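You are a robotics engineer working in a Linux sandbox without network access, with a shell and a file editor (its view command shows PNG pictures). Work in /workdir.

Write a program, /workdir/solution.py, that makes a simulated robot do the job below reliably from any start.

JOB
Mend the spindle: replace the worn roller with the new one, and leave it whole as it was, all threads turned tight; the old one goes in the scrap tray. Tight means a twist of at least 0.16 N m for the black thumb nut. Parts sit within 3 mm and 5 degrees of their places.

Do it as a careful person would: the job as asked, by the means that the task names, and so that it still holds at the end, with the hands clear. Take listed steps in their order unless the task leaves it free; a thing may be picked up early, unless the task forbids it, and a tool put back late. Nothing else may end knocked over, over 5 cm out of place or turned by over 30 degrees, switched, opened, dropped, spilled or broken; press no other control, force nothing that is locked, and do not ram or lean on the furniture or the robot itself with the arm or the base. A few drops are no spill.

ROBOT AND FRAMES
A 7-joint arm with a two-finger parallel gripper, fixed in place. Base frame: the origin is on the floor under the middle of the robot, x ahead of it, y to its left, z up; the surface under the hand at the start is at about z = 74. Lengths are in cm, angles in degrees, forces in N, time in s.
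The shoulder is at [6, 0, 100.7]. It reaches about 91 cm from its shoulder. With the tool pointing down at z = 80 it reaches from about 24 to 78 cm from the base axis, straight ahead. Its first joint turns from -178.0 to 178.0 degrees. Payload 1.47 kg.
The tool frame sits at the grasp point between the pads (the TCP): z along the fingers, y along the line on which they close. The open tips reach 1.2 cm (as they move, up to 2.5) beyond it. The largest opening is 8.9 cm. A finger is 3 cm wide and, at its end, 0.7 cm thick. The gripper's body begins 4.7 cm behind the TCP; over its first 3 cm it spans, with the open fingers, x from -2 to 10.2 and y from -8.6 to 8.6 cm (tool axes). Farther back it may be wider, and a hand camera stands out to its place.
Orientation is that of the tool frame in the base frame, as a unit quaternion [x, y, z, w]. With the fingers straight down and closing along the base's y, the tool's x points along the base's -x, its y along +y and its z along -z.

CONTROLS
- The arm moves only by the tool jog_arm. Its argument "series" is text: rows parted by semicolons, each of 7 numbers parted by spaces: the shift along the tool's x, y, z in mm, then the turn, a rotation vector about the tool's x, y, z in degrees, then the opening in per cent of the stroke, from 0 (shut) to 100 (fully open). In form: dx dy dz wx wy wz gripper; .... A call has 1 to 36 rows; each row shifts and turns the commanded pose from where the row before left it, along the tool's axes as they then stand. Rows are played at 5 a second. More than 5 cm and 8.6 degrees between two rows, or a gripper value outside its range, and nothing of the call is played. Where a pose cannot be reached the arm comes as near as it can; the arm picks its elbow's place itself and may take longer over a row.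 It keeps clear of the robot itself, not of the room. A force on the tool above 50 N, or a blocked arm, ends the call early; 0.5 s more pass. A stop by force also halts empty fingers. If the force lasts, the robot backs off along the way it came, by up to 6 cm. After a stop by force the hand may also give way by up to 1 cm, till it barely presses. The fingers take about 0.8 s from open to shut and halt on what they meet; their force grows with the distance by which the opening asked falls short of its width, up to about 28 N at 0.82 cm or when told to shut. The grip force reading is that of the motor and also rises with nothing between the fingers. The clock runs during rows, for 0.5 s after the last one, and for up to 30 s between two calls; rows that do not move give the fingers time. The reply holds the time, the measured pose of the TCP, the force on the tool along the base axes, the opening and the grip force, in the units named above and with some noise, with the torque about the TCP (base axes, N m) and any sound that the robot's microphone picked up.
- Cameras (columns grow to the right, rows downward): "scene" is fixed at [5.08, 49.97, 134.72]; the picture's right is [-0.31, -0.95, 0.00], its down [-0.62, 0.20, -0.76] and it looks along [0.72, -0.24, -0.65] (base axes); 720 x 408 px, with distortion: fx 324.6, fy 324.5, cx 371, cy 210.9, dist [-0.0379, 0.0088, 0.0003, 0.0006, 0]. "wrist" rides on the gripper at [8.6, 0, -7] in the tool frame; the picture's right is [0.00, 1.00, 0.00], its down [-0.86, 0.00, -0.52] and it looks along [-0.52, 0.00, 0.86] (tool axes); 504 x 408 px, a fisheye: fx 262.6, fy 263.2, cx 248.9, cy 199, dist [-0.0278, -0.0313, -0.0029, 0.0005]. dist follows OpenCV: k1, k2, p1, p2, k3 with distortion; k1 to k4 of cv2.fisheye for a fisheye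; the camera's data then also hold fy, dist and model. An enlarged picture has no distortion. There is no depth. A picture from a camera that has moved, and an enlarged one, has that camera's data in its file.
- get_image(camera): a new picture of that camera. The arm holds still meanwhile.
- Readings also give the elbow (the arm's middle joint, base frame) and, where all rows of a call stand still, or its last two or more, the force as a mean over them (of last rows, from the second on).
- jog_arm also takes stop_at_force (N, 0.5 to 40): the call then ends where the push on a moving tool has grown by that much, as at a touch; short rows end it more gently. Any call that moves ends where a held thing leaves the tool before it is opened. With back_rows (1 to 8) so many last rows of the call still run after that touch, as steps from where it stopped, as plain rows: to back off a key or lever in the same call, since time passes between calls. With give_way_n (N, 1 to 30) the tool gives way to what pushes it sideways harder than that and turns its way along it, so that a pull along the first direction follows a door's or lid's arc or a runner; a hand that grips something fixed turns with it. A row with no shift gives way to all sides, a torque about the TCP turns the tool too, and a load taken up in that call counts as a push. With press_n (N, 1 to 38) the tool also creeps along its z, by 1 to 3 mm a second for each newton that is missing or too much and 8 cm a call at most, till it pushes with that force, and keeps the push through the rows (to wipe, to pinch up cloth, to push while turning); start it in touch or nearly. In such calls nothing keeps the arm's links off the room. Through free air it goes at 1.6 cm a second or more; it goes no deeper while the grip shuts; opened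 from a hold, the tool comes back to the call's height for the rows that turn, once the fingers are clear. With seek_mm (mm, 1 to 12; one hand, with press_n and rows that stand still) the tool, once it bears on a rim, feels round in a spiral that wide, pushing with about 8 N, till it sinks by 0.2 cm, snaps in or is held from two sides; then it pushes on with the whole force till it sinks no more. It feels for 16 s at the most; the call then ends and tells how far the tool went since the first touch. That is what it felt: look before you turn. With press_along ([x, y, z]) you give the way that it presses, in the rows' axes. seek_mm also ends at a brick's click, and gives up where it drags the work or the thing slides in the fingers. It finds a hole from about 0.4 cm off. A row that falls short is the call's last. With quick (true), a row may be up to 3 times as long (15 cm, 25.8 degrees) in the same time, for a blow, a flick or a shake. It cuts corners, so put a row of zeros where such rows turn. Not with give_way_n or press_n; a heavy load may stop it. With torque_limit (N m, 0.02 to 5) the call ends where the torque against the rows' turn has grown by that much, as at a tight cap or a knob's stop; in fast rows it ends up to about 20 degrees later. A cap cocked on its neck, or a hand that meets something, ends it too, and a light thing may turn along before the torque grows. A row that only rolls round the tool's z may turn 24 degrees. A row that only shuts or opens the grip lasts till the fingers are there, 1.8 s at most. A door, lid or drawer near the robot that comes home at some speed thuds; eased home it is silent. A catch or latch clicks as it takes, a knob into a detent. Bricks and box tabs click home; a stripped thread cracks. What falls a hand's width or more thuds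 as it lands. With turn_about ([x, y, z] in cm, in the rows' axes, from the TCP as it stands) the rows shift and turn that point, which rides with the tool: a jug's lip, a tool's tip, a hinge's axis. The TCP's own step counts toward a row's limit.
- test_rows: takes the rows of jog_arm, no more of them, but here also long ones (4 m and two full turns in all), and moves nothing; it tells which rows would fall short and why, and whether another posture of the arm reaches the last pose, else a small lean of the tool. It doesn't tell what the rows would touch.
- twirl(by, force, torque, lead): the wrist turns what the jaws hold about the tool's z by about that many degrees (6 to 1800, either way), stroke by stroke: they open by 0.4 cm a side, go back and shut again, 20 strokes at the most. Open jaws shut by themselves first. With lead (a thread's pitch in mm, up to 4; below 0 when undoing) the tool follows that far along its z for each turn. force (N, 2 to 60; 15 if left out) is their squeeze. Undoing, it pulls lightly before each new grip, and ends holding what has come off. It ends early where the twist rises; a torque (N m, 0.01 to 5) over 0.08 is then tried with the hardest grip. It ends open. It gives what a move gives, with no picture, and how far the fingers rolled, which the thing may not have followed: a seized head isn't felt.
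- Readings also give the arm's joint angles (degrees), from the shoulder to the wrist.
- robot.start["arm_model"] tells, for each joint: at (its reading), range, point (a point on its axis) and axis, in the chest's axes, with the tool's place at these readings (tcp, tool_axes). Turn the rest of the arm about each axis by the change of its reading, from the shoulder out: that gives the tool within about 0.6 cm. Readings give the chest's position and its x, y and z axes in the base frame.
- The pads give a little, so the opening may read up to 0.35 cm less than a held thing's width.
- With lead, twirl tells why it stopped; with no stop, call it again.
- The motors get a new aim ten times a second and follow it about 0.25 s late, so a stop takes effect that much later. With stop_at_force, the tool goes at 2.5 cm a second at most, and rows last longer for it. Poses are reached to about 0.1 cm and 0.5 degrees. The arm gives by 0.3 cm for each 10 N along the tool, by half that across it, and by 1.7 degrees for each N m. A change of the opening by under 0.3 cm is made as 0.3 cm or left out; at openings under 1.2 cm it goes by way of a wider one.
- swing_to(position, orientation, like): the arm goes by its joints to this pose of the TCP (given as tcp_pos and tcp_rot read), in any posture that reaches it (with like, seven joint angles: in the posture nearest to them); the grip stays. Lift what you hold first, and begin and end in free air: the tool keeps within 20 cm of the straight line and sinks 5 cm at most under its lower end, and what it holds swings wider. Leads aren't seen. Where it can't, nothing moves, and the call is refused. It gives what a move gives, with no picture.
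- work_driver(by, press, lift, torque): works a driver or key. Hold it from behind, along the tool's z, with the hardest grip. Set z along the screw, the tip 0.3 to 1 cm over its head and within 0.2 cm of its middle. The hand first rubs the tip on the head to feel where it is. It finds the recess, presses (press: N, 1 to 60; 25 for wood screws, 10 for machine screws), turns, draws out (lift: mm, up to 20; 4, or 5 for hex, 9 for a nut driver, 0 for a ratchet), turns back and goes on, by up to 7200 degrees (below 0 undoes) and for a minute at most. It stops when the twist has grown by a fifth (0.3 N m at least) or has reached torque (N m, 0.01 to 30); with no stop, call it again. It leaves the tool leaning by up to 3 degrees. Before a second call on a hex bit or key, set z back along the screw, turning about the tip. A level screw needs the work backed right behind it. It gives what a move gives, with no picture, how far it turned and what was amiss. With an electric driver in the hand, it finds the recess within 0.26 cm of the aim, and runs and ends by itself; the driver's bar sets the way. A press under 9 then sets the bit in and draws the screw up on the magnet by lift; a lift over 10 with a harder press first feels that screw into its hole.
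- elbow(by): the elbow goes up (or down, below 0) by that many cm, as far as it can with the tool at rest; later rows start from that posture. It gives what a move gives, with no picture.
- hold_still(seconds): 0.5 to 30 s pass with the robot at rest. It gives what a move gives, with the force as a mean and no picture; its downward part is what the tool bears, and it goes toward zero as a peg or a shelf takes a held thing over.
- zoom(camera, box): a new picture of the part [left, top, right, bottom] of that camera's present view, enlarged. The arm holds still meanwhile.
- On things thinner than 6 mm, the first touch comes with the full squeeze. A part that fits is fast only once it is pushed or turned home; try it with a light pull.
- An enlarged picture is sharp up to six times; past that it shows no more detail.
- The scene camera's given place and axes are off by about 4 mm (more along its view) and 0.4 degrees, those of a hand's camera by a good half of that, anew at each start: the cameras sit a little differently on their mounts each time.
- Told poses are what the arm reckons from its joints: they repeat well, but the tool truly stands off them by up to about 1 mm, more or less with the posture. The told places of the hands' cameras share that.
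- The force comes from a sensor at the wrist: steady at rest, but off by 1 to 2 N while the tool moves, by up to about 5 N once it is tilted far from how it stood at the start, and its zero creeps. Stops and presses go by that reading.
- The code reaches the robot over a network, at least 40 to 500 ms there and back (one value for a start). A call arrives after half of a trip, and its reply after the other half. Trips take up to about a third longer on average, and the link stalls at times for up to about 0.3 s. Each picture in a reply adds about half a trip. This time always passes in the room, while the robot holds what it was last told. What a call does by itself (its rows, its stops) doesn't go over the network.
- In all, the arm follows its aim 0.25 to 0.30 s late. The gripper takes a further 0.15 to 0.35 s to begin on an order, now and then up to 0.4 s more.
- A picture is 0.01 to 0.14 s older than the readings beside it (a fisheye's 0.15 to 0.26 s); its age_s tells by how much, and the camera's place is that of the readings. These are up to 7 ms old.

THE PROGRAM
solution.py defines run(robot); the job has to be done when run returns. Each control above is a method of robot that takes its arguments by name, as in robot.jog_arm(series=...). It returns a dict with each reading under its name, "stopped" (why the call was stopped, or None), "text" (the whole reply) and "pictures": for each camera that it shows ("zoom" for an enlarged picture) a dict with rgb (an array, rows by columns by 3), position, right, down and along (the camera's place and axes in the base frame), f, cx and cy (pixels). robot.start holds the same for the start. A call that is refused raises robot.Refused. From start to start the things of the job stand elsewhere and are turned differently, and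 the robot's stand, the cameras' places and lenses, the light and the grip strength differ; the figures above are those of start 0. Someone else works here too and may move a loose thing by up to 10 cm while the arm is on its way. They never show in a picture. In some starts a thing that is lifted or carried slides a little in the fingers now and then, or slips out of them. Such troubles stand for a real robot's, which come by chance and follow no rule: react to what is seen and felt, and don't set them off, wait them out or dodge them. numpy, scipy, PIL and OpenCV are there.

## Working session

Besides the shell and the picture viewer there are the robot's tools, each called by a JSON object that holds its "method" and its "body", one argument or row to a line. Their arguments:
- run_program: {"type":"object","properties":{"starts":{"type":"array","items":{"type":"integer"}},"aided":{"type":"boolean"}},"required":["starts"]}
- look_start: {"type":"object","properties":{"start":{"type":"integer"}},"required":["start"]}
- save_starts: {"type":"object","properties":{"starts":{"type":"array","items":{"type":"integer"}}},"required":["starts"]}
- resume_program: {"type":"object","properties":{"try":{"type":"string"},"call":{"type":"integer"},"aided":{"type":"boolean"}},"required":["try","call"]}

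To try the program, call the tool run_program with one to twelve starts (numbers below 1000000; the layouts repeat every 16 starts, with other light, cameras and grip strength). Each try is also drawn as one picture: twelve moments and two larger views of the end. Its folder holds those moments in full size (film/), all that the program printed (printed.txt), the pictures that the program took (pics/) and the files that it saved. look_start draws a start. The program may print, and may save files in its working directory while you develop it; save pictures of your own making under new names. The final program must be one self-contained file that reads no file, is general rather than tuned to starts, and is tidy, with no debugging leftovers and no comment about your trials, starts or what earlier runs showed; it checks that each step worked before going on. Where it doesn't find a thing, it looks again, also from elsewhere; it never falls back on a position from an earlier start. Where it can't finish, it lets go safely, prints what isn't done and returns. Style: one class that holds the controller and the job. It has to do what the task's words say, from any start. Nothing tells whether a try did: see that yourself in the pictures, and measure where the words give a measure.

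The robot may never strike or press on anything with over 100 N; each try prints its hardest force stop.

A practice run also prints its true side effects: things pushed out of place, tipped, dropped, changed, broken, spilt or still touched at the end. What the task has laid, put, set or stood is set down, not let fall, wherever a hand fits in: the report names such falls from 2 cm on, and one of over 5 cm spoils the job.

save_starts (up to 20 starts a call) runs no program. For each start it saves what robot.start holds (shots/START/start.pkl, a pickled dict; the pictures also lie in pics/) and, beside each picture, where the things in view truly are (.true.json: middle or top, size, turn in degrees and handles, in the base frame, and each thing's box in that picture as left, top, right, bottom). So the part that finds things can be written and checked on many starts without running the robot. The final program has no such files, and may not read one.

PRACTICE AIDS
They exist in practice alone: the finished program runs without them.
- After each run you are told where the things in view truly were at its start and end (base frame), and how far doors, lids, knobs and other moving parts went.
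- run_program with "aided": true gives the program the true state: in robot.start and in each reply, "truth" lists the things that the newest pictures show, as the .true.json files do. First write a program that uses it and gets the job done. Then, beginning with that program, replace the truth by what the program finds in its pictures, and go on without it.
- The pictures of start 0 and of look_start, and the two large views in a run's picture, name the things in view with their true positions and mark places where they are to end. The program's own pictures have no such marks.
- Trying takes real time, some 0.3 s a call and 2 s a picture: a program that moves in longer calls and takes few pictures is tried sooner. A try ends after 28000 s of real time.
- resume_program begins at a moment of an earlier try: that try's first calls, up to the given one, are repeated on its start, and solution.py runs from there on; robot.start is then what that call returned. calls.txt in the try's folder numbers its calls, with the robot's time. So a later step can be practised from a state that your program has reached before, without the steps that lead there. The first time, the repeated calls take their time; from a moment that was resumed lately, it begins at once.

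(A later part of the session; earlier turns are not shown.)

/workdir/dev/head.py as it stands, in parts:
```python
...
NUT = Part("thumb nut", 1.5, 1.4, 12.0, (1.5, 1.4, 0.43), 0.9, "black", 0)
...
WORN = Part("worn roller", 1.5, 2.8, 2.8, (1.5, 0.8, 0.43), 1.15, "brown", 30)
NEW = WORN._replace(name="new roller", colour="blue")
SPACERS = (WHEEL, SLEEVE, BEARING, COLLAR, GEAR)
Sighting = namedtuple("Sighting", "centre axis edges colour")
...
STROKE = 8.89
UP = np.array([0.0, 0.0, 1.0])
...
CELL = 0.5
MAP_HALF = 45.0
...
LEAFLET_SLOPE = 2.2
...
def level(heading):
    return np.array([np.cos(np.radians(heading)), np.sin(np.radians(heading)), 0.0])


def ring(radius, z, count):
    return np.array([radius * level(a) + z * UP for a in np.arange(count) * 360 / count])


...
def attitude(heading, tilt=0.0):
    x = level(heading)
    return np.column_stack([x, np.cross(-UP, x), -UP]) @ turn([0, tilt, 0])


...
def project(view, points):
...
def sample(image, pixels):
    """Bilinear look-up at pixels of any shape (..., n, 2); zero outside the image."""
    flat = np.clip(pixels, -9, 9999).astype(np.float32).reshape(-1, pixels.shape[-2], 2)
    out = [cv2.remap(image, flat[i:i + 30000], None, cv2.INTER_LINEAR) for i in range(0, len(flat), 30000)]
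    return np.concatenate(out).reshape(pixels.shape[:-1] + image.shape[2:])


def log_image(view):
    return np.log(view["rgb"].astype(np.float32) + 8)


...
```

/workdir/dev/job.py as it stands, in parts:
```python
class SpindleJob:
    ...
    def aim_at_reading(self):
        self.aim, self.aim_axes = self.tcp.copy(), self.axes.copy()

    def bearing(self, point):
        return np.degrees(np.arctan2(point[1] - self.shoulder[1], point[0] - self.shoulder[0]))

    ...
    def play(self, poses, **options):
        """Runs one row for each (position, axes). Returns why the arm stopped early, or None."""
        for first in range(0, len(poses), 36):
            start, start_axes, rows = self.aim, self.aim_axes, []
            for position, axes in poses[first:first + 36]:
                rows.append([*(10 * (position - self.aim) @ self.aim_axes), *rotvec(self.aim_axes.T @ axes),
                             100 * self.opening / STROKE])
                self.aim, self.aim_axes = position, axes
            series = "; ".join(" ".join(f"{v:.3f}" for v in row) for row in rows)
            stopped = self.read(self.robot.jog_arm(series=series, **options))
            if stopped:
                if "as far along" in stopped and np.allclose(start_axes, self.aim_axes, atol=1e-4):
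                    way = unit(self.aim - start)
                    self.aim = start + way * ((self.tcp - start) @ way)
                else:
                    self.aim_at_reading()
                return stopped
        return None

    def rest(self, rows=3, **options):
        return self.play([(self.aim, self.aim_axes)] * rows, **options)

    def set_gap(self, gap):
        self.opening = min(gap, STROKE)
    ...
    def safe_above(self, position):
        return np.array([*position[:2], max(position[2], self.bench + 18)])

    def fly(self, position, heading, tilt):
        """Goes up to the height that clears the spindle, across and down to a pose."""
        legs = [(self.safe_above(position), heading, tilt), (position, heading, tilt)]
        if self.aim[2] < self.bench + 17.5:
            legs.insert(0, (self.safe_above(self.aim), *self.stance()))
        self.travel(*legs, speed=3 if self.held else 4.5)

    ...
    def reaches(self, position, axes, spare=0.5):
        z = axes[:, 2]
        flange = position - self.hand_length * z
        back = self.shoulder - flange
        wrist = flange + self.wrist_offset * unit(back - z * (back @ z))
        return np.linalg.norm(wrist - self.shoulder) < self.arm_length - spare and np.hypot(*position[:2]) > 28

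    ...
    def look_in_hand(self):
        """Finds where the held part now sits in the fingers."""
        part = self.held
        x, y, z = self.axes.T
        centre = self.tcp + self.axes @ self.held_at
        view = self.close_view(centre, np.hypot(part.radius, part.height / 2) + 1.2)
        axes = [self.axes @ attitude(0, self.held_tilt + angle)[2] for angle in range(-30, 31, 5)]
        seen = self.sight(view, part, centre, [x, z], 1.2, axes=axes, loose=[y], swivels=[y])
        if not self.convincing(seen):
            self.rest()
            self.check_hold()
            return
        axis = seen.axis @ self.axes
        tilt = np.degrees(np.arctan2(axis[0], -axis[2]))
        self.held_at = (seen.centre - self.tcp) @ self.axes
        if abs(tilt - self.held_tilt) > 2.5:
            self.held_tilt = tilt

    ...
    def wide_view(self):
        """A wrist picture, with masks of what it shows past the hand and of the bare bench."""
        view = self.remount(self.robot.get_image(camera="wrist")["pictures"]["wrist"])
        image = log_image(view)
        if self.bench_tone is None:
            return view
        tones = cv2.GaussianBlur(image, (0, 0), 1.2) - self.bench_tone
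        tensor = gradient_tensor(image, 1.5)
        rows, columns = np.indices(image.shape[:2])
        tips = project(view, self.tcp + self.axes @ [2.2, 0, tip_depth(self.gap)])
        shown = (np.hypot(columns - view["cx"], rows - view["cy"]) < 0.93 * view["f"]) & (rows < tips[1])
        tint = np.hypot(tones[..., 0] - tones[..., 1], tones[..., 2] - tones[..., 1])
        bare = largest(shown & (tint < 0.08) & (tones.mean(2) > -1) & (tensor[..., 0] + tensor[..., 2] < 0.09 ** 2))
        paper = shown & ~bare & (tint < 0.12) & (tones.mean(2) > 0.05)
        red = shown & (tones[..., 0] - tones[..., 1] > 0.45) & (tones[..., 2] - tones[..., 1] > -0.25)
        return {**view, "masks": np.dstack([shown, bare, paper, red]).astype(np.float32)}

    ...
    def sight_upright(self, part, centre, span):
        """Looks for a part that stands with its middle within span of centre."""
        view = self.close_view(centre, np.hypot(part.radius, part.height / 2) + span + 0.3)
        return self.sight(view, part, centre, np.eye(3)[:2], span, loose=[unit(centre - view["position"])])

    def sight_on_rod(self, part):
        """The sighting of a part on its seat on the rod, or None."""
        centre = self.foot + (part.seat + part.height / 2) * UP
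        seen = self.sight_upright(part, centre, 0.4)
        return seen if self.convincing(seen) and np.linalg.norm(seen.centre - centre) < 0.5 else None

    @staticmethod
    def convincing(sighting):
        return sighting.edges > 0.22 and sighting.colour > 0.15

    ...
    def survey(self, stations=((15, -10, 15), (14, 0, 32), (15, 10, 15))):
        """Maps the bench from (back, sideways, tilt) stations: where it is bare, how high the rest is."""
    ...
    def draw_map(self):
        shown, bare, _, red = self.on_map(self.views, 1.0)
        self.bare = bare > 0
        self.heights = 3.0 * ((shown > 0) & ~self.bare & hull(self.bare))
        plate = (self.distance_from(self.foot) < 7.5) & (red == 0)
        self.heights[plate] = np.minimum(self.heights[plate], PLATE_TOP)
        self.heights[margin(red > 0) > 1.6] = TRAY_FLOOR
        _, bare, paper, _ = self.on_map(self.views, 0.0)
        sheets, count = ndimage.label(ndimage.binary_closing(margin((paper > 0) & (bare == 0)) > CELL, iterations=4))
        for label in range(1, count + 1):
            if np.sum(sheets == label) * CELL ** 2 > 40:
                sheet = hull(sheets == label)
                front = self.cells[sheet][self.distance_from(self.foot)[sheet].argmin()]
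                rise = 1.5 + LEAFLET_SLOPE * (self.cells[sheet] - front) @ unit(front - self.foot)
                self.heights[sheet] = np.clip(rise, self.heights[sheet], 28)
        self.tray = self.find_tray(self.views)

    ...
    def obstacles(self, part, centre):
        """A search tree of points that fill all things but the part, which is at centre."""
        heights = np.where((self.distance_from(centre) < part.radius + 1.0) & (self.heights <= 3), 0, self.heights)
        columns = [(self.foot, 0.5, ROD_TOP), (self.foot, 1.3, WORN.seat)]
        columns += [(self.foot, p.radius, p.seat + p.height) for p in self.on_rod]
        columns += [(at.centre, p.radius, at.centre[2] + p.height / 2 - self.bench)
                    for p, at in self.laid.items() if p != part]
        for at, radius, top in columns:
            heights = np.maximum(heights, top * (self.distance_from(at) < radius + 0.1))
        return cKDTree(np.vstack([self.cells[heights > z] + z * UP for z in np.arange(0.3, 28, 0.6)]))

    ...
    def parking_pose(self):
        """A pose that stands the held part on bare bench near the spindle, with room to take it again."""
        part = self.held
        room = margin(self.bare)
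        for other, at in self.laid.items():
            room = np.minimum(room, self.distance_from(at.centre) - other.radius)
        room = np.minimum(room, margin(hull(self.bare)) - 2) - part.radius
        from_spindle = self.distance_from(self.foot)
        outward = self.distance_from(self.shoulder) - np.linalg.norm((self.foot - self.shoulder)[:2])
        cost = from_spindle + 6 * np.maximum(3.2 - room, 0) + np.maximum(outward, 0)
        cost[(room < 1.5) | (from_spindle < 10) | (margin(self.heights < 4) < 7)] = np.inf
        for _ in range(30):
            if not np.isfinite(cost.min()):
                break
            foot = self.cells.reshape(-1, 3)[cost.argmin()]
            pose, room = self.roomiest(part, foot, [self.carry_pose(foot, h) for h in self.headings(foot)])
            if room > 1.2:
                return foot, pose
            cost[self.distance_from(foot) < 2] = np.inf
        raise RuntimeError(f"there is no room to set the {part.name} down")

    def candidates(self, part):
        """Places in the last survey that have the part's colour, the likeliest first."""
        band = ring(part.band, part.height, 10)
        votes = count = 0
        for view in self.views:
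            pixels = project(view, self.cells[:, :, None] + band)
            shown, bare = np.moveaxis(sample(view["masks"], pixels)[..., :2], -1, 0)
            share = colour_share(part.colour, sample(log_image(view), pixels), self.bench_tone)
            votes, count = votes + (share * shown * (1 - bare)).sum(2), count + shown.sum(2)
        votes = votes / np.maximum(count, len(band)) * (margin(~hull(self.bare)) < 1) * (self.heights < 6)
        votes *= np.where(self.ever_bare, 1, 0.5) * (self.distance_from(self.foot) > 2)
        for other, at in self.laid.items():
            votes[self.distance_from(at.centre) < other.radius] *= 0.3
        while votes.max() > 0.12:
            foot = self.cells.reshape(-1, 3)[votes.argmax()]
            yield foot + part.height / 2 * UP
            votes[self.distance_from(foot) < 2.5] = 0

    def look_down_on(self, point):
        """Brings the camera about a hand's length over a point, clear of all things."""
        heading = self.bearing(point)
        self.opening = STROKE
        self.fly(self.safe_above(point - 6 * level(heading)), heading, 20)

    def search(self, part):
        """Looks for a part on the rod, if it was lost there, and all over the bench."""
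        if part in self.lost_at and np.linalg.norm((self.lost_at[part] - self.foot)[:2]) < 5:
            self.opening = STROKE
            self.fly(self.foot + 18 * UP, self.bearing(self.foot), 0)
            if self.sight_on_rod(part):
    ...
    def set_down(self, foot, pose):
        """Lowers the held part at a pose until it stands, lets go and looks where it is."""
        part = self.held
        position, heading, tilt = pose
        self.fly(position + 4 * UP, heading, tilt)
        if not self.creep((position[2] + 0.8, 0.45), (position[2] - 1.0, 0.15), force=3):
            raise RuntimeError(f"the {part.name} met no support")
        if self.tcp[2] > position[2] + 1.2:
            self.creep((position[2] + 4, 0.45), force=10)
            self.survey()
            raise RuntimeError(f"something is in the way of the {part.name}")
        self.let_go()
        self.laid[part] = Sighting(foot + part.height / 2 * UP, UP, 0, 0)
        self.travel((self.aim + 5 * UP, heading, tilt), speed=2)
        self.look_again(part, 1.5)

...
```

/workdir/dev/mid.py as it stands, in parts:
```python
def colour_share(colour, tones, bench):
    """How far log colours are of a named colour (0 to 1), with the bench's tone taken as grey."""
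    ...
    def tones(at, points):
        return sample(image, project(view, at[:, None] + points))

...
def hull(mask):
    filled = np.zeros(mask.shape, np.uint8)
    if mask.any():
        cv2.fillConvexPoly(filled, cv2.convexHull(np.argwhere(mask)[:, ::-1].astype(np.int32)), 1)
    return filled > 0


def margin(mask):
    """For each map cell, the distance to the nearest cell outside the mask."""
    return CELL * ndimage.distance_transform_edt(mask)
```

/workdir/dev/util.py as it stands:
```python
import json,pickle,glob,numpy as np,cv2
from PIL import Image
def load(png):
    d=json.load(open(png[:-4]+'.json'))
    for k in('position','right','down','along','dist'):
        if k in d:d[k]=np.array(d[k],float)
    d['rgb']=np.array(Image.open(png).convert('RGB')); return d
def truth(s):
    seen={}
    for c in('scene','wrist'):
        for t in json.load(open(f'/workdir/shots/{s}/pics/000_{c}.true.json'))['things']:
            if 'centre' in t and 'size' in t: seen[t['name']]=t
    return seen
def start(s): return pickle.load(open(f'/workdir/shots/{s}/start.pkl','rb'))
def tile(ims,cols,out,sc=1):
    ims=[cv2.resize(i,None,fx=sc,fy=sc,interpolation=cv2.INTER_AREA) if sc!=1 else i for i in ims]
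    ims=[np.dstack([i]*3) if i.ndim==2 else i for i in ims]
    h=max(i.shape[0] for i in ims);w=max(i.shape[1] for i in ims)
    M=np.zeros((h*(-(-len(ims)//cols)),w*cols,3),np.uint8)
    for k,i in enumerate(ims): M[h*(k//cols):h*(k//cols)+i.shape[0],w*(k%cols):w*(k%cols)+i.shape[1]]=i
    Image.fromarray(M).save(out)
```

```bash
            self.take(part)
            self.park()

    def look_at_tray(self):
        """Looks at the tray from near by, and for it all over the bench where it is not there."""
        for _ in range(3):
            if self.tray is not None:
                heading = self.bearing(self.tray)
                self.fly(self.safe_above(self.tray - 12 * level(heading)), heading, 30)
                expected, self.tray = self.tray, self.find_tray([self.wide_view()])
                if self.tray is not None and np.linalg.norm(self.tray - expected) < 2:
                    return
            self.survey()
        raise RuntimeError("the scrap tray was not found")

    def scrapped(self):
        if WORN not in self.laid:
            return False
        self.look_at_tray()
        return np.linalg.norm((self.look_again(WORN, 2.0) - self.tray)[:2]) < 3.5

    def scrap(self):
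        if self.scrapped():
            return
        self.take(WORN)
        self.look_at_tray()
        pose, _ = self.roomiest(WORN, self.tray, [self.carry_pose(self.tray, h) for h in self.headings(self.tray)])
        self.set_down(self.tray, pose)
        if not self.scrapped():
            raise RuntimeError("the worn roller is not in the tray")

    def look_over_bench(self):
        self.survey()
        self.ever_bare = self.bare
        for centre in itertools.islice(self.candidates(NEW), 4):
            self.look_down_on(centre)
            seen = self.sight_upright(NEW, centre, 1.5)
            if self.convincing(seen):
                self.laid[NEW] = seen
                return

    def persist(self, step, *arguments):
        for attempt in range(6, 0, -1):
            try:
                return step(*arguments)
            except RuntimeError as trouble:
                if attempt == 1:
                    raise
                print(f"Trying again: {trouble}.")

    def run(self):
        self.find_spindle()
        self.persist(self.measure_spindle)
        self.persist(self.look_over_bench)
        for part in (NUT, *reversed(SPACERS)):
            self.persist(self.strip, part)
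        self.persist(self.scrap)
        for part in (NEW, *SPACERS):
            self.persist(self.put_on, part)
        self.persist(self.tighten_nut)
        self.fly(self.lookout(15, 0), self.bearing(self.foot), 15)
E
cat > dev/m2.py <<'E'
import sys; sys.path.insert(0,'/workdir/dev')
from util import *
for f in ('head','mid','job'): exec(open(f'/workdir/dev/{f}.py').read())
import time
class R: pass
ims=[]
for s in (0,1,4,6,7,10,11,15):
    t=truth(s); foot=np.array([*t['black thumb nut']['centre'][:2],74.])
    r=R(); r.start=start(s); j=SpindleJob(r); j.foot=foot
    ticks=np.arange(-MAP_HALF,MAP_HALF,CELL)
    j.cells=foot+np.stack([*np.meshgrid(ticks,ticks),np.zeros((len(ticks),)*2)],-1)
    v=load(f'/workdir/runs/010_start{s}/pics/004_wrist.png')
    around = np.vstack([ring(radius, 0, 60) for radius in (7.5, 9, 11)])
    j.bench_tone=np.median(sample(log_image(v),project(v,foot+around)),0)
    for n in (4,6,9):
        v=load(f'/workdir/runs/010_start{s}/pics/00{n}_wrist.png')
        r.get_image=lambda camera:{'pictures':{'wrist':v}}
        A=np.column_stack([v['right'],v['down'],v['along']]); j.axes=A@CAMERA_AXES.T; j.tcp=v['position']-j.axes@CAMERA_AT
        j.views.append(j.wide_view())
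    t0=time.time(); j.draw_map(); j.ever_bare=j.bare
    c=list(itertools.islice(j.candidates(NEW),3)); t1=time.time()
    j.laid[NEW]=Sighting(np.array(t['new roller']['centre']),UP,0,0)
    foot2=j.laid[NEW].centre-1.4*UP
    j.on_rod=[]
    pose,room=j.roomiest(NEW,foot2,[(grip_position(NEW,foot2,h,30),h,30) for h in j.headings(foot2)])
    t2=time.time()
    im=np.zeros(j.bare.shape+(3,),np.uint8); im[j.bare]=(90,90,90); im[j.heights>0]=(0,90,160); im[j.heights==3]=(200,60,60)
    m=j.heights>3; im[m]=np.stack([j.heights[m]*9,j.heights[m]*9,0*j.heights[m]],-1)
    im=cv2.resize(im,None,fx=2.5,fy=2.5,interpolation=cv2.INTER_NEAREST)
    P=lambda p:tuple(int(x) for x in ((p[:2]-foot[:2]+MAP_HALF)/CELL+.5)*2.5)
    j.on_rod=[WORN,*SPACERS]
    for p in (NUT,*SPACERS[::-1]):
        j.held=p; j.held_tilt=0; j.held_at=np.array([0,0,tip_depth(2*p.radius)+.2-p.height/2])
        f,ps=j.parking_pose(); j.laid[p]=Sighting(f+p.height/2*UP,UP,0,0)
        cv2.circle(im,P(f),int(p.radius*5),(0,255,0),1); cv2.line(im,P(f),P(f+2*level(ps[1])),(0,255,0),1)
    cv2.line(im,P(foot2),P(foot2+4*level(pose[1])),(255,255,255),1)
    if j.tray is not None: cv2.circle(im,P(j.tray),3,(255,255,255),-1)
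    print(s,'cand',np.round([x[:2]-foot2[:2] for x in c],1).tolist(),'roll',round(pose[1]-j.bearing(pose[0])),'room %.1f'%room,'tray',None if j.tray is None else j.tray.round(1), t.get('scrap tray',{}).get('centre'),'%.1f %.1f %.1f'%(t1-t0,t2-t1,time.time()-t2))
    ims.append(im[::-1])
tile(ims,4,'/workdir/pics/a.png')
E
python3 dev/m2.py
```

```text
0 cand [[-0.2, 0.2], [1.3, 2.2], [-1.7, 2.2]] roll -30 room 2.5 tray [38.5  6.7 74.4] [38.5, 6.7, 75.2] 0.4 0.1 0.9
1 cand [[-0.1, 0.6], [-0.6, 3.1], [-1.1, -1.9]] roll -76 room 1.9 tray [45.9 21.  74.4] None 0.3 0.1 0.7
4 cand [[0.0, 0.4], [-2.0, -1.1], [1.5, -1.6]] roll 0 room 0.1 tray [ 76.4 -13.6  74.4] None 0.3 0.1 0.6
6 cand [[0.0, 0.2], [0.0, 2.7], [-2.5, 0.2]] roll 0 room 0.2 tray [53.  14.1 74.4] [52.7, 13.8, 75.2] 0.3 0.1 0.9
7 cand [[-0.5, 0.7], [-2.5, 2.2], [-0.5, -1.8]] roll 76 room 0.6 tray [41.8 52.8 74.4] None 0.3 0.2 1.3
10 cand [[0.2, -0.3], [-0.3, -2.8], [2.2, -1.8]] roll 30 room 2.0 tray [59.4  0.3 74.4] None 0.3 0.1 0.9
11 cand [[-0.3, 0.3], [1.2, -1.7], [2.2, 0.8]] roll 76 room 0.6 tray [56.2 10.6 74.4] None 0.3 0.2 1.1
15 cand [[0.2, 0.3], [1.7, 2.3], [-0.8, 2.8]] roll -15 room 0.2 tray [60.4  5.6 74.4] [60.5, 5.4, 75.2] 0.3 0.1 1.2
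```

View /workdir/pics/a.png

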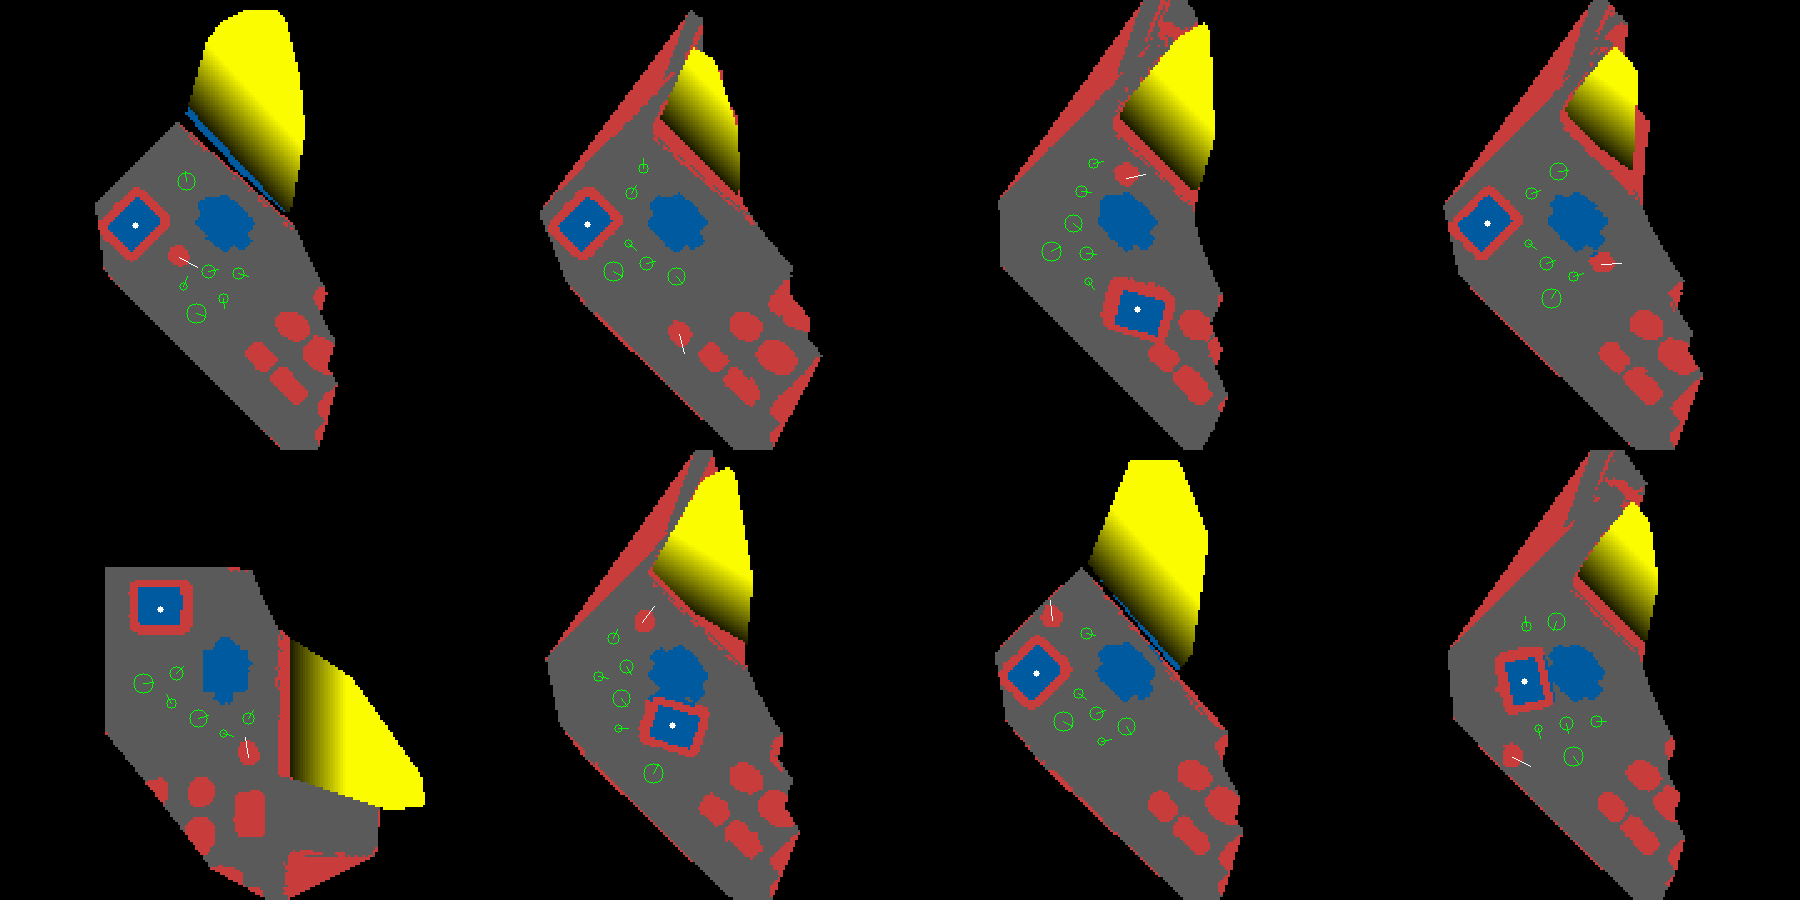

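```bash
cd /workdir && python3 - <<'E'
s=open('dev/job.py').read()
s=s.replace("""        paper = shown & ~bare & (tint < 0.12)""","""        bare = ndimage.binary_dilation(bare, iterations=5, mask=shown & (tint < 0.12) & (tones.mean(2) > -0.9))
        paper = shown & ~bare & (tint < 0.12)""")
s=s.replace("rise = 1.5 + LEAFLET_SLOPE","rise = 3.5 + LEAFLET_SLOPE")
s=s.replace("part.radius + 1.0) & (self.heights <= 3)","part.radius + 1.1) & (self.heights <= 3)")
s=s.replace("margin(self.heights < 4) < 7","margin(self.heights <= 3) < 9")
open('dev/job.py','w').write(s)
E
python3 dev/m2.py
cat > dev/dbg.py <<'E'


np.set_printoptions(precision=2, suppress=True, linewidth=170)
LOG = open("log.txt", "w")
def log(*a):
    print(*a, file=LOG, flush=True)
class Dev(SpindleJob):
    t = 0
    def read(self, reply):
        self.t = reply['time_s']; self.reply = reply
        if reply['stopped'] or 'sound' in reply['text'].lower():
            log(f'  [{self.robot._n}] t{self.t:.0f} STOP', reply['stopped'], np.array(reply['tcp_pos']), 'F', reply['force'], 'gap', reply['finger_gap'], reply.get('sound', ''))
        return super().read(reply)
    def sight(self, view, part, centre, *a, **k):
        s = super().sight(view, part, centre, *a, **k)
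        log(f'  [{self.robot._n}] t{self.t:.0f} sight {part.name} c{s.centre} d{s.centre - centre} ax{s.axis} e{s.edges:.2f} col{s.colour:.2f}')
        return s
    def fit_mount(self, *a):
        r = super().fit_mount(*a); log('  mount', self.mount, 'nut', r); return r
    def look_in_hand(self):
        super().look_in_hand(); log('  held', self.held_at, round(self.held_tilt, 1))
    def slide_on(self):
        h = super().slide_on(); log(f'  slide_on height {h:.2f} seat {self.held.seat} F', self.force); return h
    def roomiest(self, *a):
        p, r = super().roomiest(*a)
        if p: log(f'  room {r:.1f} at', p[0], 'roll', round(p[1] - self.bearing(p[0])), 'tilt', round(p[2]))
        return p, r
    def twirl(self, **o):
        r = super().twirl(**o); log('  twirl', o, self.tcp, 'twist', self.twist, 'gap', self.gap); return r
    def persist(self, step, *a):
        def logged(*a):
            log(f'[{self.robot._n}] t{self.t:.0f} STEP', step.__name__, *[p.name for p in a])
            try:
                return step(*a)
            except RuntimeError as e:
                log(f'[{self.robot._n}] t{self.t:.0f} TROUBLE', e, self.tcp); raise
        return super().persist(logged, *a)
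def run(robot):
    j = Dev(robot); j.run(); print('done', j.t)
E
cat > mk.sh <<'E'
#!/bin/sh
cd /workdir && cat dev/head.py dev/mid.py dev/job.py ${1:-dev/dbg.py} > solution.py && python3 -m py_compile solution.py
E
chmod +x mk.sh; ./mk.sh
```

```text
0 cand [[-0.2, 0.2], [1.3, 2.2], [-1.7, 2.2]] roll -30 room 2.5 tray [38.5  6.7 74.4] [38.5, 6.7, 75.2] 0.5 0.2 1.1
1 cand [[-1.6, 1.6], [0.9, 2.1], [-1.6, -0.9]] roll 0 room 2.5 tray [45.9 21.  74.4] None 0.6 0.1 0.8
4 cand [[0.0, 0.4], [-2.0, -1.1], [1.5, -1.6]] roll -30 room 1.3 tray [ 76.4 -13.6  74.4] None 0.3 0.1 0.9
6 cand [[0.0, 0.2], [-2.0, 1.7], [1.5, 2.2]] roll 76 room 2.5 tray [53.  14.1 74.4] [52.7, 13.8, 75.2] 0.4 0.1 1.0
7 cand [[-0.5, 0.7], [-2.5, 2.2], [1.0, -1.3]] roll -30 room 2.5 tray [41.8 52.8 74.4] None 0.3 0.1 1.1
10 cand [[0.2, -0.3], [-0.3, -2.8], [2.2, -1.8]] roll 0 room 2.5 tray [59.4  0.3 74.4] None 0.3 0.1 0.9
11 cand [[-0.3, 0.3], [1.2, -1.7], [2.2, 0.8]] roll 45 room 2.5 tray [56.2 10.6 74.4] None 0.3 0.2 0.9
15 cand [[0.2, 0.3], [-1.3, 2.3], [1.7, 2.3]] roll 0 room 2.5 tray [60.4  5.6 74.4] [60.5, 5.4, 75.2] 0.4 0.1 0.9
```

{"method": "run_program", "body": {
  "starts": [0]
}}

```text
start 0: the program crashed; ended at 541 s after 212 calls; force stops 0; side effects: none; picture: runs/011_start0/film.png
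truly, at the start (base frame, cm): new roller middle [47.3, 0.4, 75.4], turned -5.0 degrees; green guide wheel middle [56.6, 7.1, 80.1], turned -45.0 degrees; brass sleeve middle [56.6, 7.1, 81.5], turned -45.0 degrees; ball bearing middle [56.6, 7.1, 82.9], turned -45.0 degrees; orange collar middle [56.6, 7.1, 84.1], turned -45.0 degrees; white drive gear middle [56.6, 7.1, 85.3], turned -45.0 degrees; black thumb nut middle [56.6, 7.1, 86.7], turned -45.0 degrees; worn roller middle [56.6, 7.1, 78.2], turned -45.0 degrees; scrap tray top [38.5, 6.7, 74.4], turned -45.0 degrees; scrap tray middle [38.5, 6.7, 75.2], turned -45.0 degrees; feed spindle leaflet middle [69.8, 20.4, 87.3], turned -42.0 degrees; ink cube middle [64.0, -20.2, 74.9], turned -45.0 degrees
truly, at the end (base frame, cm): new roller middle [47.3, 0.4, 75.4], turned -5.0 degrees; green guide wheel middle [44.0, -5.4, 74.5], turned -31.0 degrees; brass sleeve middle [55.7, -8.4, 74.9], turned 12.0 degrees; ball bearing middle [62.6, -0.9, 74.5], turned -69.0 degrees; orange collar middle [50.6, -4.9, 74.6], turned -74.0 degrees; white drive gear middle [48.0, 13.5, 74.6], turned -50.0 degrees; black thumb nut middle [56.6, -2.9, 74.7], turned -100.0 degrees; worn roller middle [41.7, 7.3, 75.8], turned -70.0 degrees; scrap tray top [38.6, 6.7, 74.4], turned -43.0 degrees; scrap tray middle [38.6, 6.7, 75.2], turned -43.0 degrees; feed spindle leaflet middle [69.8, 20.4, 87.3], turned -42.0 degrees
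truly, parts that move: teal box right front ear turns from 90 (shut) to 0 (open) degrees: -0 at the start, -0 to -0 on the way, -0 at the end; teal box inner wall turns from 90 (shut) to 0 (open) degrees: 0 at the start, 0 to 0 on the way, 0 at the end; teal box wall top turns from 90 (shut) to 0 (open) degrees: -0 at the start, -0 to -0 on the way, -0 at the end
Trying again: the worn roller is no longer where it was.
Trying again: the fingers met something at the worn roller.
Trying again: the worn roller is no longer where it was.
Trying again: the worn roller is no longer where it was.
Trying again: the worn roller is no longer where it was.
Traceback (most recent call last):
  File "solution.py", line 1068, in run
    j = Dev(robot); j.run(); print('done', j.t)
                    ~~~~~^^
  File "solution.py", line 1025, in run
    self.persist(self.scrap)
    ~~~~~~~~~~~~^^^^^^^^^^^^
  File "solution.py", line 1066, in persist
    return super().persist(logged, *a)
           ~~~~~~~~~~~~~~~^^^^^^^^^^^^
  File "solution.py", line 1013, in persist
    return step(*arguments)
  File "solution.py", line 1063, in logged
    return step(*a)
  File "solution.py", line 993, in scrap
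    self.take(WORN)
    ~~~~~~~~~^^^^^^
  File "solution.py", line 761, in take
    self.fetch(part)
    ~~~~~~~~~~^^^^^^
  File "solution.py", line 787, in fetch
    shift = (self.look_again(part, 1.5) - expected) * [1, 1, 0]
             ~~~~~~~~~~~~~~~^^^^^^^^^^^
  File "solution.py", line 767, in look_again
    raise RuntimeError(f"the {part.name} is no longer where it was")
RuntimeError: the worn roller is no longer where it was
```

```bash
cd /workdir && cut -c1-190 runs/011_start0/log.txt
```

```text
[4] t6 STEP measure_spindle
  [6] t8 sight thumb nut c[56.23  7.13 86.42] d[ 0.    0.1  -0.28] ax[0. 0. 1.] e0.63 col1.00
  [8] t14 sight thumb nut c[56.56  7.32 86.42] d[ 0.33  0.19 -0.28] ax[0. 0. 1.] e0.61 col1.00
  [10] t22 sight thumb nut c[56.41  6.81 86.45] d[ 0.18 -0.32 -0.25] ax[0. 0. 1.] e0.68 col0.62
  [12] t27 sight thumb nut c[56.28  7.14 86.44] d[ 0.05  0.01 -0.26] ax[0. 0. 1.] e0.64 col1.00
  mount [ 0.12 -0.18 -0.15  0.04 -0.01 -0.02] nut [56.53  7.05 86.46]
  [15] t34 STOP stopped in row 16: the force on the tool changed by as much as was asked; the commanded pose now lies on the row's line, as far along as the tool got [56.52  7.02 89.77] F [-
  [21] t40 sight thumb nut c[56.55  7.05 86.47] d[ 0.02 -0.   -0.13] ax[0. 0. 1.] e0.66 col1.00
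  mount [ 0.1  -0.08 -0.27  0.15  0.04  0.02] nut [56.53  7.05 86.6 ]
[21] t40 STEP look_over_bench
  [29] t52 sight new roller c[47.29  0.39 75.37] d[-0.24 -0.16  0.07] ax[0. 0. 1.] e0.90 col1.00
[29] t52 STEP strip thumb nut
  [32] t57 sight thumb nut c[56.54  7.06 86.64] d[0.01 0.01 0.04] ax[0. 0. 1.] e0.64 col1.00
  twirl {'by': -720, 'lead': -1.25} [56.57  7.08 88.9 ] twist 0.0 gap 4.49
  twirl {'by': -720, 'lead': -1.25} [56.57  7.03 89.15] twist 0.01 gap 4.49
  [36] t204 STOP it has come off its thread and is still held [56.44  6.99 89.72] F [-0.5, -0.3, -0.3] gap 2.99 
  twirl {'by': -720, 'lead': -1.25} [56.44  6.99 89.72] twist 0.0 gap 2.99
  room 2.2 at [56.57 -3.   77.21] roll -45 tilt 0
  [44] t226 STOP stopped in row 18: the force on the tool changed by as much as was asked; the commanded pose now lies on the row's line, as far along as the tool got [56.59 -2.99 76.71] F [
  [48] t230 sight thumb nut c[56.51 -2.98 74.63] d[-0.02 -0.03  0.03] ax[0. 0. 1.] e0.63 col1.00
[48] t230 STEP strip drive gear
  [51] t238 sight drive gear c[56.5   7.05 85.24] d[-0.03  0.    0.04] ax[0. 0. 1.] e0.43 col0.65
  room 1.9 at [47.98 13.55 76.49] roll -15 tilt 0
  [61] t257 STOP stopped in row 15: the force on the tool changed by as much as was asked; the commanded pose now lies on the row's line, as far along as the tool got [47.91 13.52 76.52] F [
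  [65] t262 sight drive gear c[48.01 13.51 74.57] d[-0.02 -0.04  0.07] ax[0. 0. 1.] e0.56 col1.00
[65] t262 STEP strip collar
  [68] t268 sight collar c[56.48  6.98 83.98] d[-0.05 -0.07 -0.02] ax[0. 0. 1.] e0.76 col0.80
  room 2.0 at [50.49 -4.94 76.57] roll -15 tilt 0
  [78] t288 STOP stopped in row 15: the force on the tool changed by as much as was asked; the commanded pose now lies on the row's line, as far along as the tool got [50.55 -4.89 76.58] F [
  [82] t293 sight collar c[50.57 -4.92 74.52] d[0.04 0.04 0.02] ax[0. 0. 1.] e0.87 col1.00
[82] t293 STEP strip ball bearing
  [85] t301 sight ball bearing c[56.5   7.03 82.87] d[-0.03 -0.02  0.02] ax[0. 0. 1.] e0.72 col0.79
  room 1.7 at [62.53 -0.95 76.64] roll -15 tilt 0
  [94] t319 STOP stopped in row 15: the force on the tool changed by as much as was asked; the commanded pose now lies on the row's line, as far along as the tool got [62.58 -0.92 76.63] F [
  [98] t323 sight ball bearing c[62.6  -0.96 74.5 ] d[ 0.07 -0.01  0.05] ax[0. 0. 1.] e0.75 col1.00
[98] t323 STEP strip brass sleeve
  [101] t332 sight brass sleeve c[56.51  7.04 81.44] d[-0.02 -0.01  0.04] ax[0. 0. 1.] e0.70 col0.79
  room 2.0 at [55.51 -8.49 76.62] roll 75 tilt 0
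  [111] t353 STOP stopped in row 16: the force on the tool changed by as much as was asked; the commanded pose now lies on the row's line, as far along as the tool got [55.63 -8.46 76.63] F 
  [115] t358 sight brass sleeve c[55.58 -8.47 74.74] d[ 0.05 -0.02 -0.06] ax[0. 0. 1.] e0.84 col1.00
[115] t358 STEP strip guide wheel
  [118] t367 sight guide wheel c[56.5   7.04 80.02] d[-0.03 -0.    0.02] ax[0. 0. 1.] e0.68 col0.96
  room 2.2 at [44.03 -5.45 76.56] roll 30 tilt 0
  [128] t390 STOP stopped in row 15: the force on the tool changed by as much as was asked; the commanded pose now lies on the row's line, as far along as the tool got [43.95 -5.38 76.58] F 
  [132] t394 sight guide wheel c[43.91 -5.4  74.39] d[-0.12  0.05 -0.01] ax[0. 0. 1.] e0.85 col1.00
[132] t394 STEP scrap
  [135] t404 sight worn roller c[56.52  7.11 78.12] d[-0.01  0.06  0.02] ax[0. 0. 1.] e0.71 col0.88
  room 0.4 at [38.05  7.12 77.38] roll -31 tilt 30
  [143] t425 STOP stopped in row 11: the force on the tool changed by as much as was asked; the commanded pose now lies on the row's line, as far along as the tool got [41.12  7.41 78.05] F 
  [147] t429 sight worn roller c[37.19  6.94 75.72] d[-1.46  0.01  0.02] ax[0. 0. 1.] e0.23 col0.00
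[147] t429 TROUBLE the worn roller is no longer where it was [41.14  7.42 83.01]
[147] t429 STEP scrap
  [155] t441 sight worn roller c[37.   20.5  75.22] d[-1.03  1.46 -0.08] ax[0. 0. 1.] e0.17 col0.52
  [157] t446 sight worn roller c[ 53.36 -26.89  75.25] d[-1.17 -1.44 -0.05] ax[0. 0. 1.] e0.20 col0.17
  [159] t450 sight worn roller c[41.98  7.54 75.79] d[-0.06 -0.01  0.49] ax[0. 0. 1.] e0.87 col1.00
  room 0.1 at [41.34  7.41 77.51] roll 0 tilt 30
  [161] t453 sight worn roller c[41.97  7.56 75.78] d[-0.01  0.02 -0.01] ax[0. 0. 1.] e0.84 col1.00
  [163] t457 STOP stopped in row 8: the force on the tool changed by as much as was asked; the commanded pose now lies on the row's line, as far along as the tool got [44.42  7.64 79.25] F [
[163] t457 TROUBLE the fingers met something at the worn roller [44.42  7.64 79.25]
[163] t457 STEP scrap
  [171] t468 sight worn roller c[36.55 19.91 75.25] d[-0.98  1.36 -0.05] ax[0. 0. 1.] e0.14 col0.48
  [173] t474 sight worn roller c[ 59.48 -33.3   75.11] d[-1.55 -1.35 -0.19] ax[0. 0. 1.] e0.16 col0.21
  [175] t477 sight worn roller c[ 45.52 -19.27  75.27] d[-1.51 -1.32 -0.03] ax[0. 0. 1.] e0.12 col0.29
  [177] t480 sight worn roller c[ 54.56 -27.9   75.64] d[-1.47 -0.95  0.34] ax[0. 0. 1.] e0.23 col0.16
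  room 2.5 at [ 54.   -27.58  77.36] roll 0 tilt 30
  [179] t483 sight worn roller c[ 55.83 -29.3   75.65] d[ 1.27 -1.4   0.01] ax[0. 0. 1.] e0.16 col0.28
[179] t483 TROUBLE the worn roller is no longer where it was [ 56.65 -27.51  83.2 ]
[179] t483 STEP scrap
  [187] t496 sight worn roller c[37.07 20.2  75.2 ] d[-0.96  1.15 -0.1 ] ax[0. 0. 1.] e0.18 col0.46
  [189] t502 sight worn roller c[ 59.13 -32.86  75.21] d[-1.4  -1.4  -0.09] ax[0. 0. 1.] e0.16 col0.23
  [191] t504 sight worn roller c[ 54.23 -27.57  75.36] d[-1.3  -1.12  0.06] ax[0. 0. 1.] e0.22 col0.21
  room 2.5 at [ 53.6  -27.41  77.02] roll 15 tilt 30
  [193] t507 sight worn roller c[ 53.13 -28.2   75.35] d[-1.09 -0.63 -0.01] ax[0. 0. 1.] e0.15 col0.60
[193] t507 TROUBLE the worn roller is no longer where it was [ 56.24 -27.27  82.81]
[193] t507 STEP scrap
  [201] t520 sight worn roller c[37.82 21.02 75.27] d[-0.71  1.47 -0.03] ax[0. 0. 1.] e0.25 col0.33
  room 2.5 at [37.54 20.44 77.02] roll 30 tilt 30
  [203] t524 sight worn roller c[36.68 20.35 75.44] d[-1.14 -0.67  0.17] ax[0. 0. 1.] e0.30 col0.00
[203] t524 TROUBLE the worn roller is no longer where it was [40.75 20.72 83.04]
[203] t524 STEP scrap
  [211] t537 sight worn roller c[37.93 21.01 75.93] d[-0.6   1.46  0.63] ax[0. 0. 1.] e0.25 col0.33
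  room 2.5 at [37.5  20.53 77.64] roll 15 tilt 30
  [213] t541 sight worn roller c[38.1  21.68 75.79] d[ 0.17  0.66 -0.14] ax[0. 0. 1.] e0.28 col0.13
[213] t541 TROUBLE the worn roller is no longer where it was [40.73 20.77 83.65]
```

```bash
cd /workdir && python3 - <<'E'
import sys; sys.path.insert(0,'/workdir/dev')
from util import *
m=start(0)['arm_model']
for k,v in m.items(): print(k,v)
import glob
for f in sorted(glob.glob('runs/011_start0/pics/1[34]*json')):
    d=json.load(open(f)); print(f[-16:],np.round(d['position'],2),np.round(d['along'],3))
E
sed -n 133,148p runs/011_start0/calls.txt
```

```text
at [80.44, -49.93, -51.28, 119.9, -36.86, 95.38, -142.35]
range [[-175.0, 175.0], [-116.0, 118.0], [-175.0, 175.0], [-3.0, 181.0], [-175.0, 175.0], [-95.0, 178.0], [-175.0, 175.0]]
point [[6.0, 0.0, 0.0], [6.0, 0.0, 0.0], [2.28, -22.11, 18.86], [6.67, -20.71, 21.37], [36.04, -3.92, 30.77], [36.04, -3.92, 30.77], [42.06, 0.73, 21.07]]
axis [[0.0, 0.0, 1.0], [-0.9861, 0.166, 0.0], [-0.1271, -0.7547, 0.6437], [-0.5334, 0.5991, 0.5971], [0.7883, 0.6081, 0.0941], [-0.6108, 0.7918, -0.0001], [0.0003, 0.0001, -1.0]]
slides [False, False, False, False, False, False, False]
tcp [42.07, 0.73, 6.09]
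tool_axes [[-1.0, 0.0, -0.0003], [0.0, 1.0, 0.0001], [0.0003, 0.0001, -1.0]]
cs/136_zoom.json [59.02 -0.66 88.6 ] [-0.212 -0.476 -0.854]
cs/139_zoom.json [65.    8.38 89.09] [-0.51  -0.078 -0.856]
s/148_wrist.json [51.9  -2.33 98.84] [-0.484 -0.186 -0.855]
133 403.9 s jog_arm
134 403.9 s zoom
135 405.6 s jog_arm
136 407.0 s jog_arm
137 408.0 s jog_arm
138 413.4 s jog_arm
139 417.7 s jog_arm
140 417.8 s get_image
141 421.9 s jog_arm
142 424.6 s jog_arm
143 425.8 s jog_arm
144 426.8 s jog_arm
145 429.0 s jog_arm
146 429.1 s zoom
147 433.1 s jog_arm
148 433.2 s get_image
```

```bash
cd /workdir && python3 - <<'E'
s=open('dev/job.py').read()
def rep(a,b,n=1):
    global s
    assert s.count(a)>=1,a
    s=s.replace(a,b)
rep("""                return stopped
        return None

    def rest""","""                return stopped
        if np.linalg.norm(self.tcp - self.aim) > 0.7:
            self.aim_at_reading()
            return "the arm fell short"
        return None

    def rest""")
rep("np.hypot(*position[:2]) > 28","np.hypot(*position[:2]) > 33")
rep("""        heading = self.bearing(point)
        self.opening = STROKE
        self.fly(self.safe_above(point - 6 * level(heading)), heading, 20)
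""","""        heading = self.bearing(point)
        if not self.held:
            self.opening = STROKE
        for tilt in sorted((0, 12, 25), key=lambda t: abs(t - liked_tilt)):
            position = self.safe_above(point - (2 + tilt / 3) * level(heading)) + UP
            if self.reaches(position, attitude(heading, tilt)):
                return self.fly(position, heading, tilt)
        raise RuntimeError("a place to be looked at is out of reach")
""")
rep("def look_down_on(self, point):","def look_down_on(self, point, liked_tilt=25):")
rep("""            position, heading, tilt = pose
            self.fly(self.safe_above(position - max(tilt, 0) / 3.5 * level(heading)), heading, tilt)
""","""            self.look_down_on(foot, self.held_tilt)
""")
rep("""                heading = self.bearing(self.tray)
                self.fly(self.safe_above(self.tray - 12 * level(heading)), heading, 30)
""","""                self.look_down_on(self.tray)
""")
rep("return sighting.edges > 0.22 and sighting.colour > 0.15","return sighting.edges > edges and sighting.colour > 0.25")
rep("def convincing(sighting):","def convincing(sighting, edges=0.38):")
rep("return seen if self.convincing(seen) and","return seen if self.convincing(seen, 0.22) and")
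rep("""        if not self.convincing(seen):
            self.rest()""","""        if not self.convincing(seen, 0.3):
            self.rest()""")
rep("""        self.survey()
        self.ever_bare = self.bare
        for centre in itertools.islice(self.candidates(NEW), 4):
            self.look_down_on(centre)
            seen = self.sight_upright(NEW, centre, 1.5)
            if self.convincing(seen):
                self.laid[NEW] = seen
                return
""","""        self.search(NEW)
        self.ever_bare = self.bare
""")
rep("""        band = ring(part.band, part.height, 10)
        votes = count = 0
        for view in self.views:
            pixels = project(view, self.cells[:, :, None] + band)
            shown, bare = np.moveaxis(sample(view["masks"], pixels)[..., :2], -1, 0)
            share = colour_share(part.colour, sample(log_image(view), pixels), self.bench_tone)
            votes, count = votes + (share * shown * (1 - bare)).sum(2), count + shown.sum(2)
        votes = votes / np.maximum(count, len(band)) * (margin(~hull(self.bare)) < 1) * (self.heights < 6)
""","""        points = np.vstack([ring(part.band, part.height, 10), ring(part.radius + 1.5, part.height / 2, 10)])
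        votes = count = 0
        for view in self.views:
            pixels = project(view, self.cells[:, :, None] + points)
            shown, bare = np.moveaxis(sample(view["masks"], pixels)[..., :2], -1, 0)
            share = colour_share(part.colour, sample(log_image(view), pixels), self.bench_tone) * shown * (1 - bare)
            votes = votes + share[..., :10].sum(2) - 1.5 * share[..., 10:].sum(2)
            count = count + shown[..., :10].sum(2)
        votes = votes / np.maximum(count, 10) * hull(self.bare) * (self.heights < 6)
""")
open('dev/job.py','w').write(s)
d=open('dev/dbg.py').read()
d=d.replace("""            try:
                return step(*a)""","""            st = {k: v for k, v in self.__dict__.items() if k not in ('robot', 'views', 'reply', 'lens', 'cells')}
            import pickle, gzip
            with gzip.open(f'state_{self.robot._n + OFFSET}.gz', 'wb') as f: pickle.dump(pack(st), f)
            try:
                return step(*a)""")
d=d.replace("class Dev(","""OFFSET = 0
PARTS = {p.name: p for p in (NUT, *SPACERS, WORN, NEW)}
def pack(v):
    if isinstance(v, Part): return 'P:' + v.name
    if isinstance(v, Sighting): return ('S', *v)
    if isinstance(v, dict): return {pack(k): pack(x) for k, x in v.items()}
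    if isinstance(v, list): return [pack(x) for x in v]
    return v
def unpack(v):
    if isinstance(v, str) and v.startswith('P:'): return PARTS[v[2:]]
    if isinstance(v, tuple) and v[:1] == ('S',): return Sighting(*v[1:])
    if isinstance(v, dict): return {unpack(k): unpack(x) for k, x in v.items()}
    if isinstance(v, list): return [unpack(x) for x in v]
    return v
def revive(robot, path, cls=None):
    import pickle, gzip
    j = (cls or Dev).__new__(cls or Dev); j.robot = robot; j.views = []
    j.__dict__.update(unpack(pickle.load(gzip.open(path))))
    j.lens = robot.get_image(camera='wrist')['pictures']['wrist']
    ticks = np.arange(-MAP_HALF, MAP_HALF, CELL)
    j.cells = j.foot + np.stack([*np.meshgrid(ticks, ticks), np.zeros((len(ticks),) * 2)], -1)
    j.rest(2)
    return j
class Dev(""")
d=d.replace("reply['stopped'], np.array","(reply['stopped'] or '')[:60], np.array")
open('dev/dbg.py','w').write(d)
E
./mk.sh; nproc
```

```text
2
```

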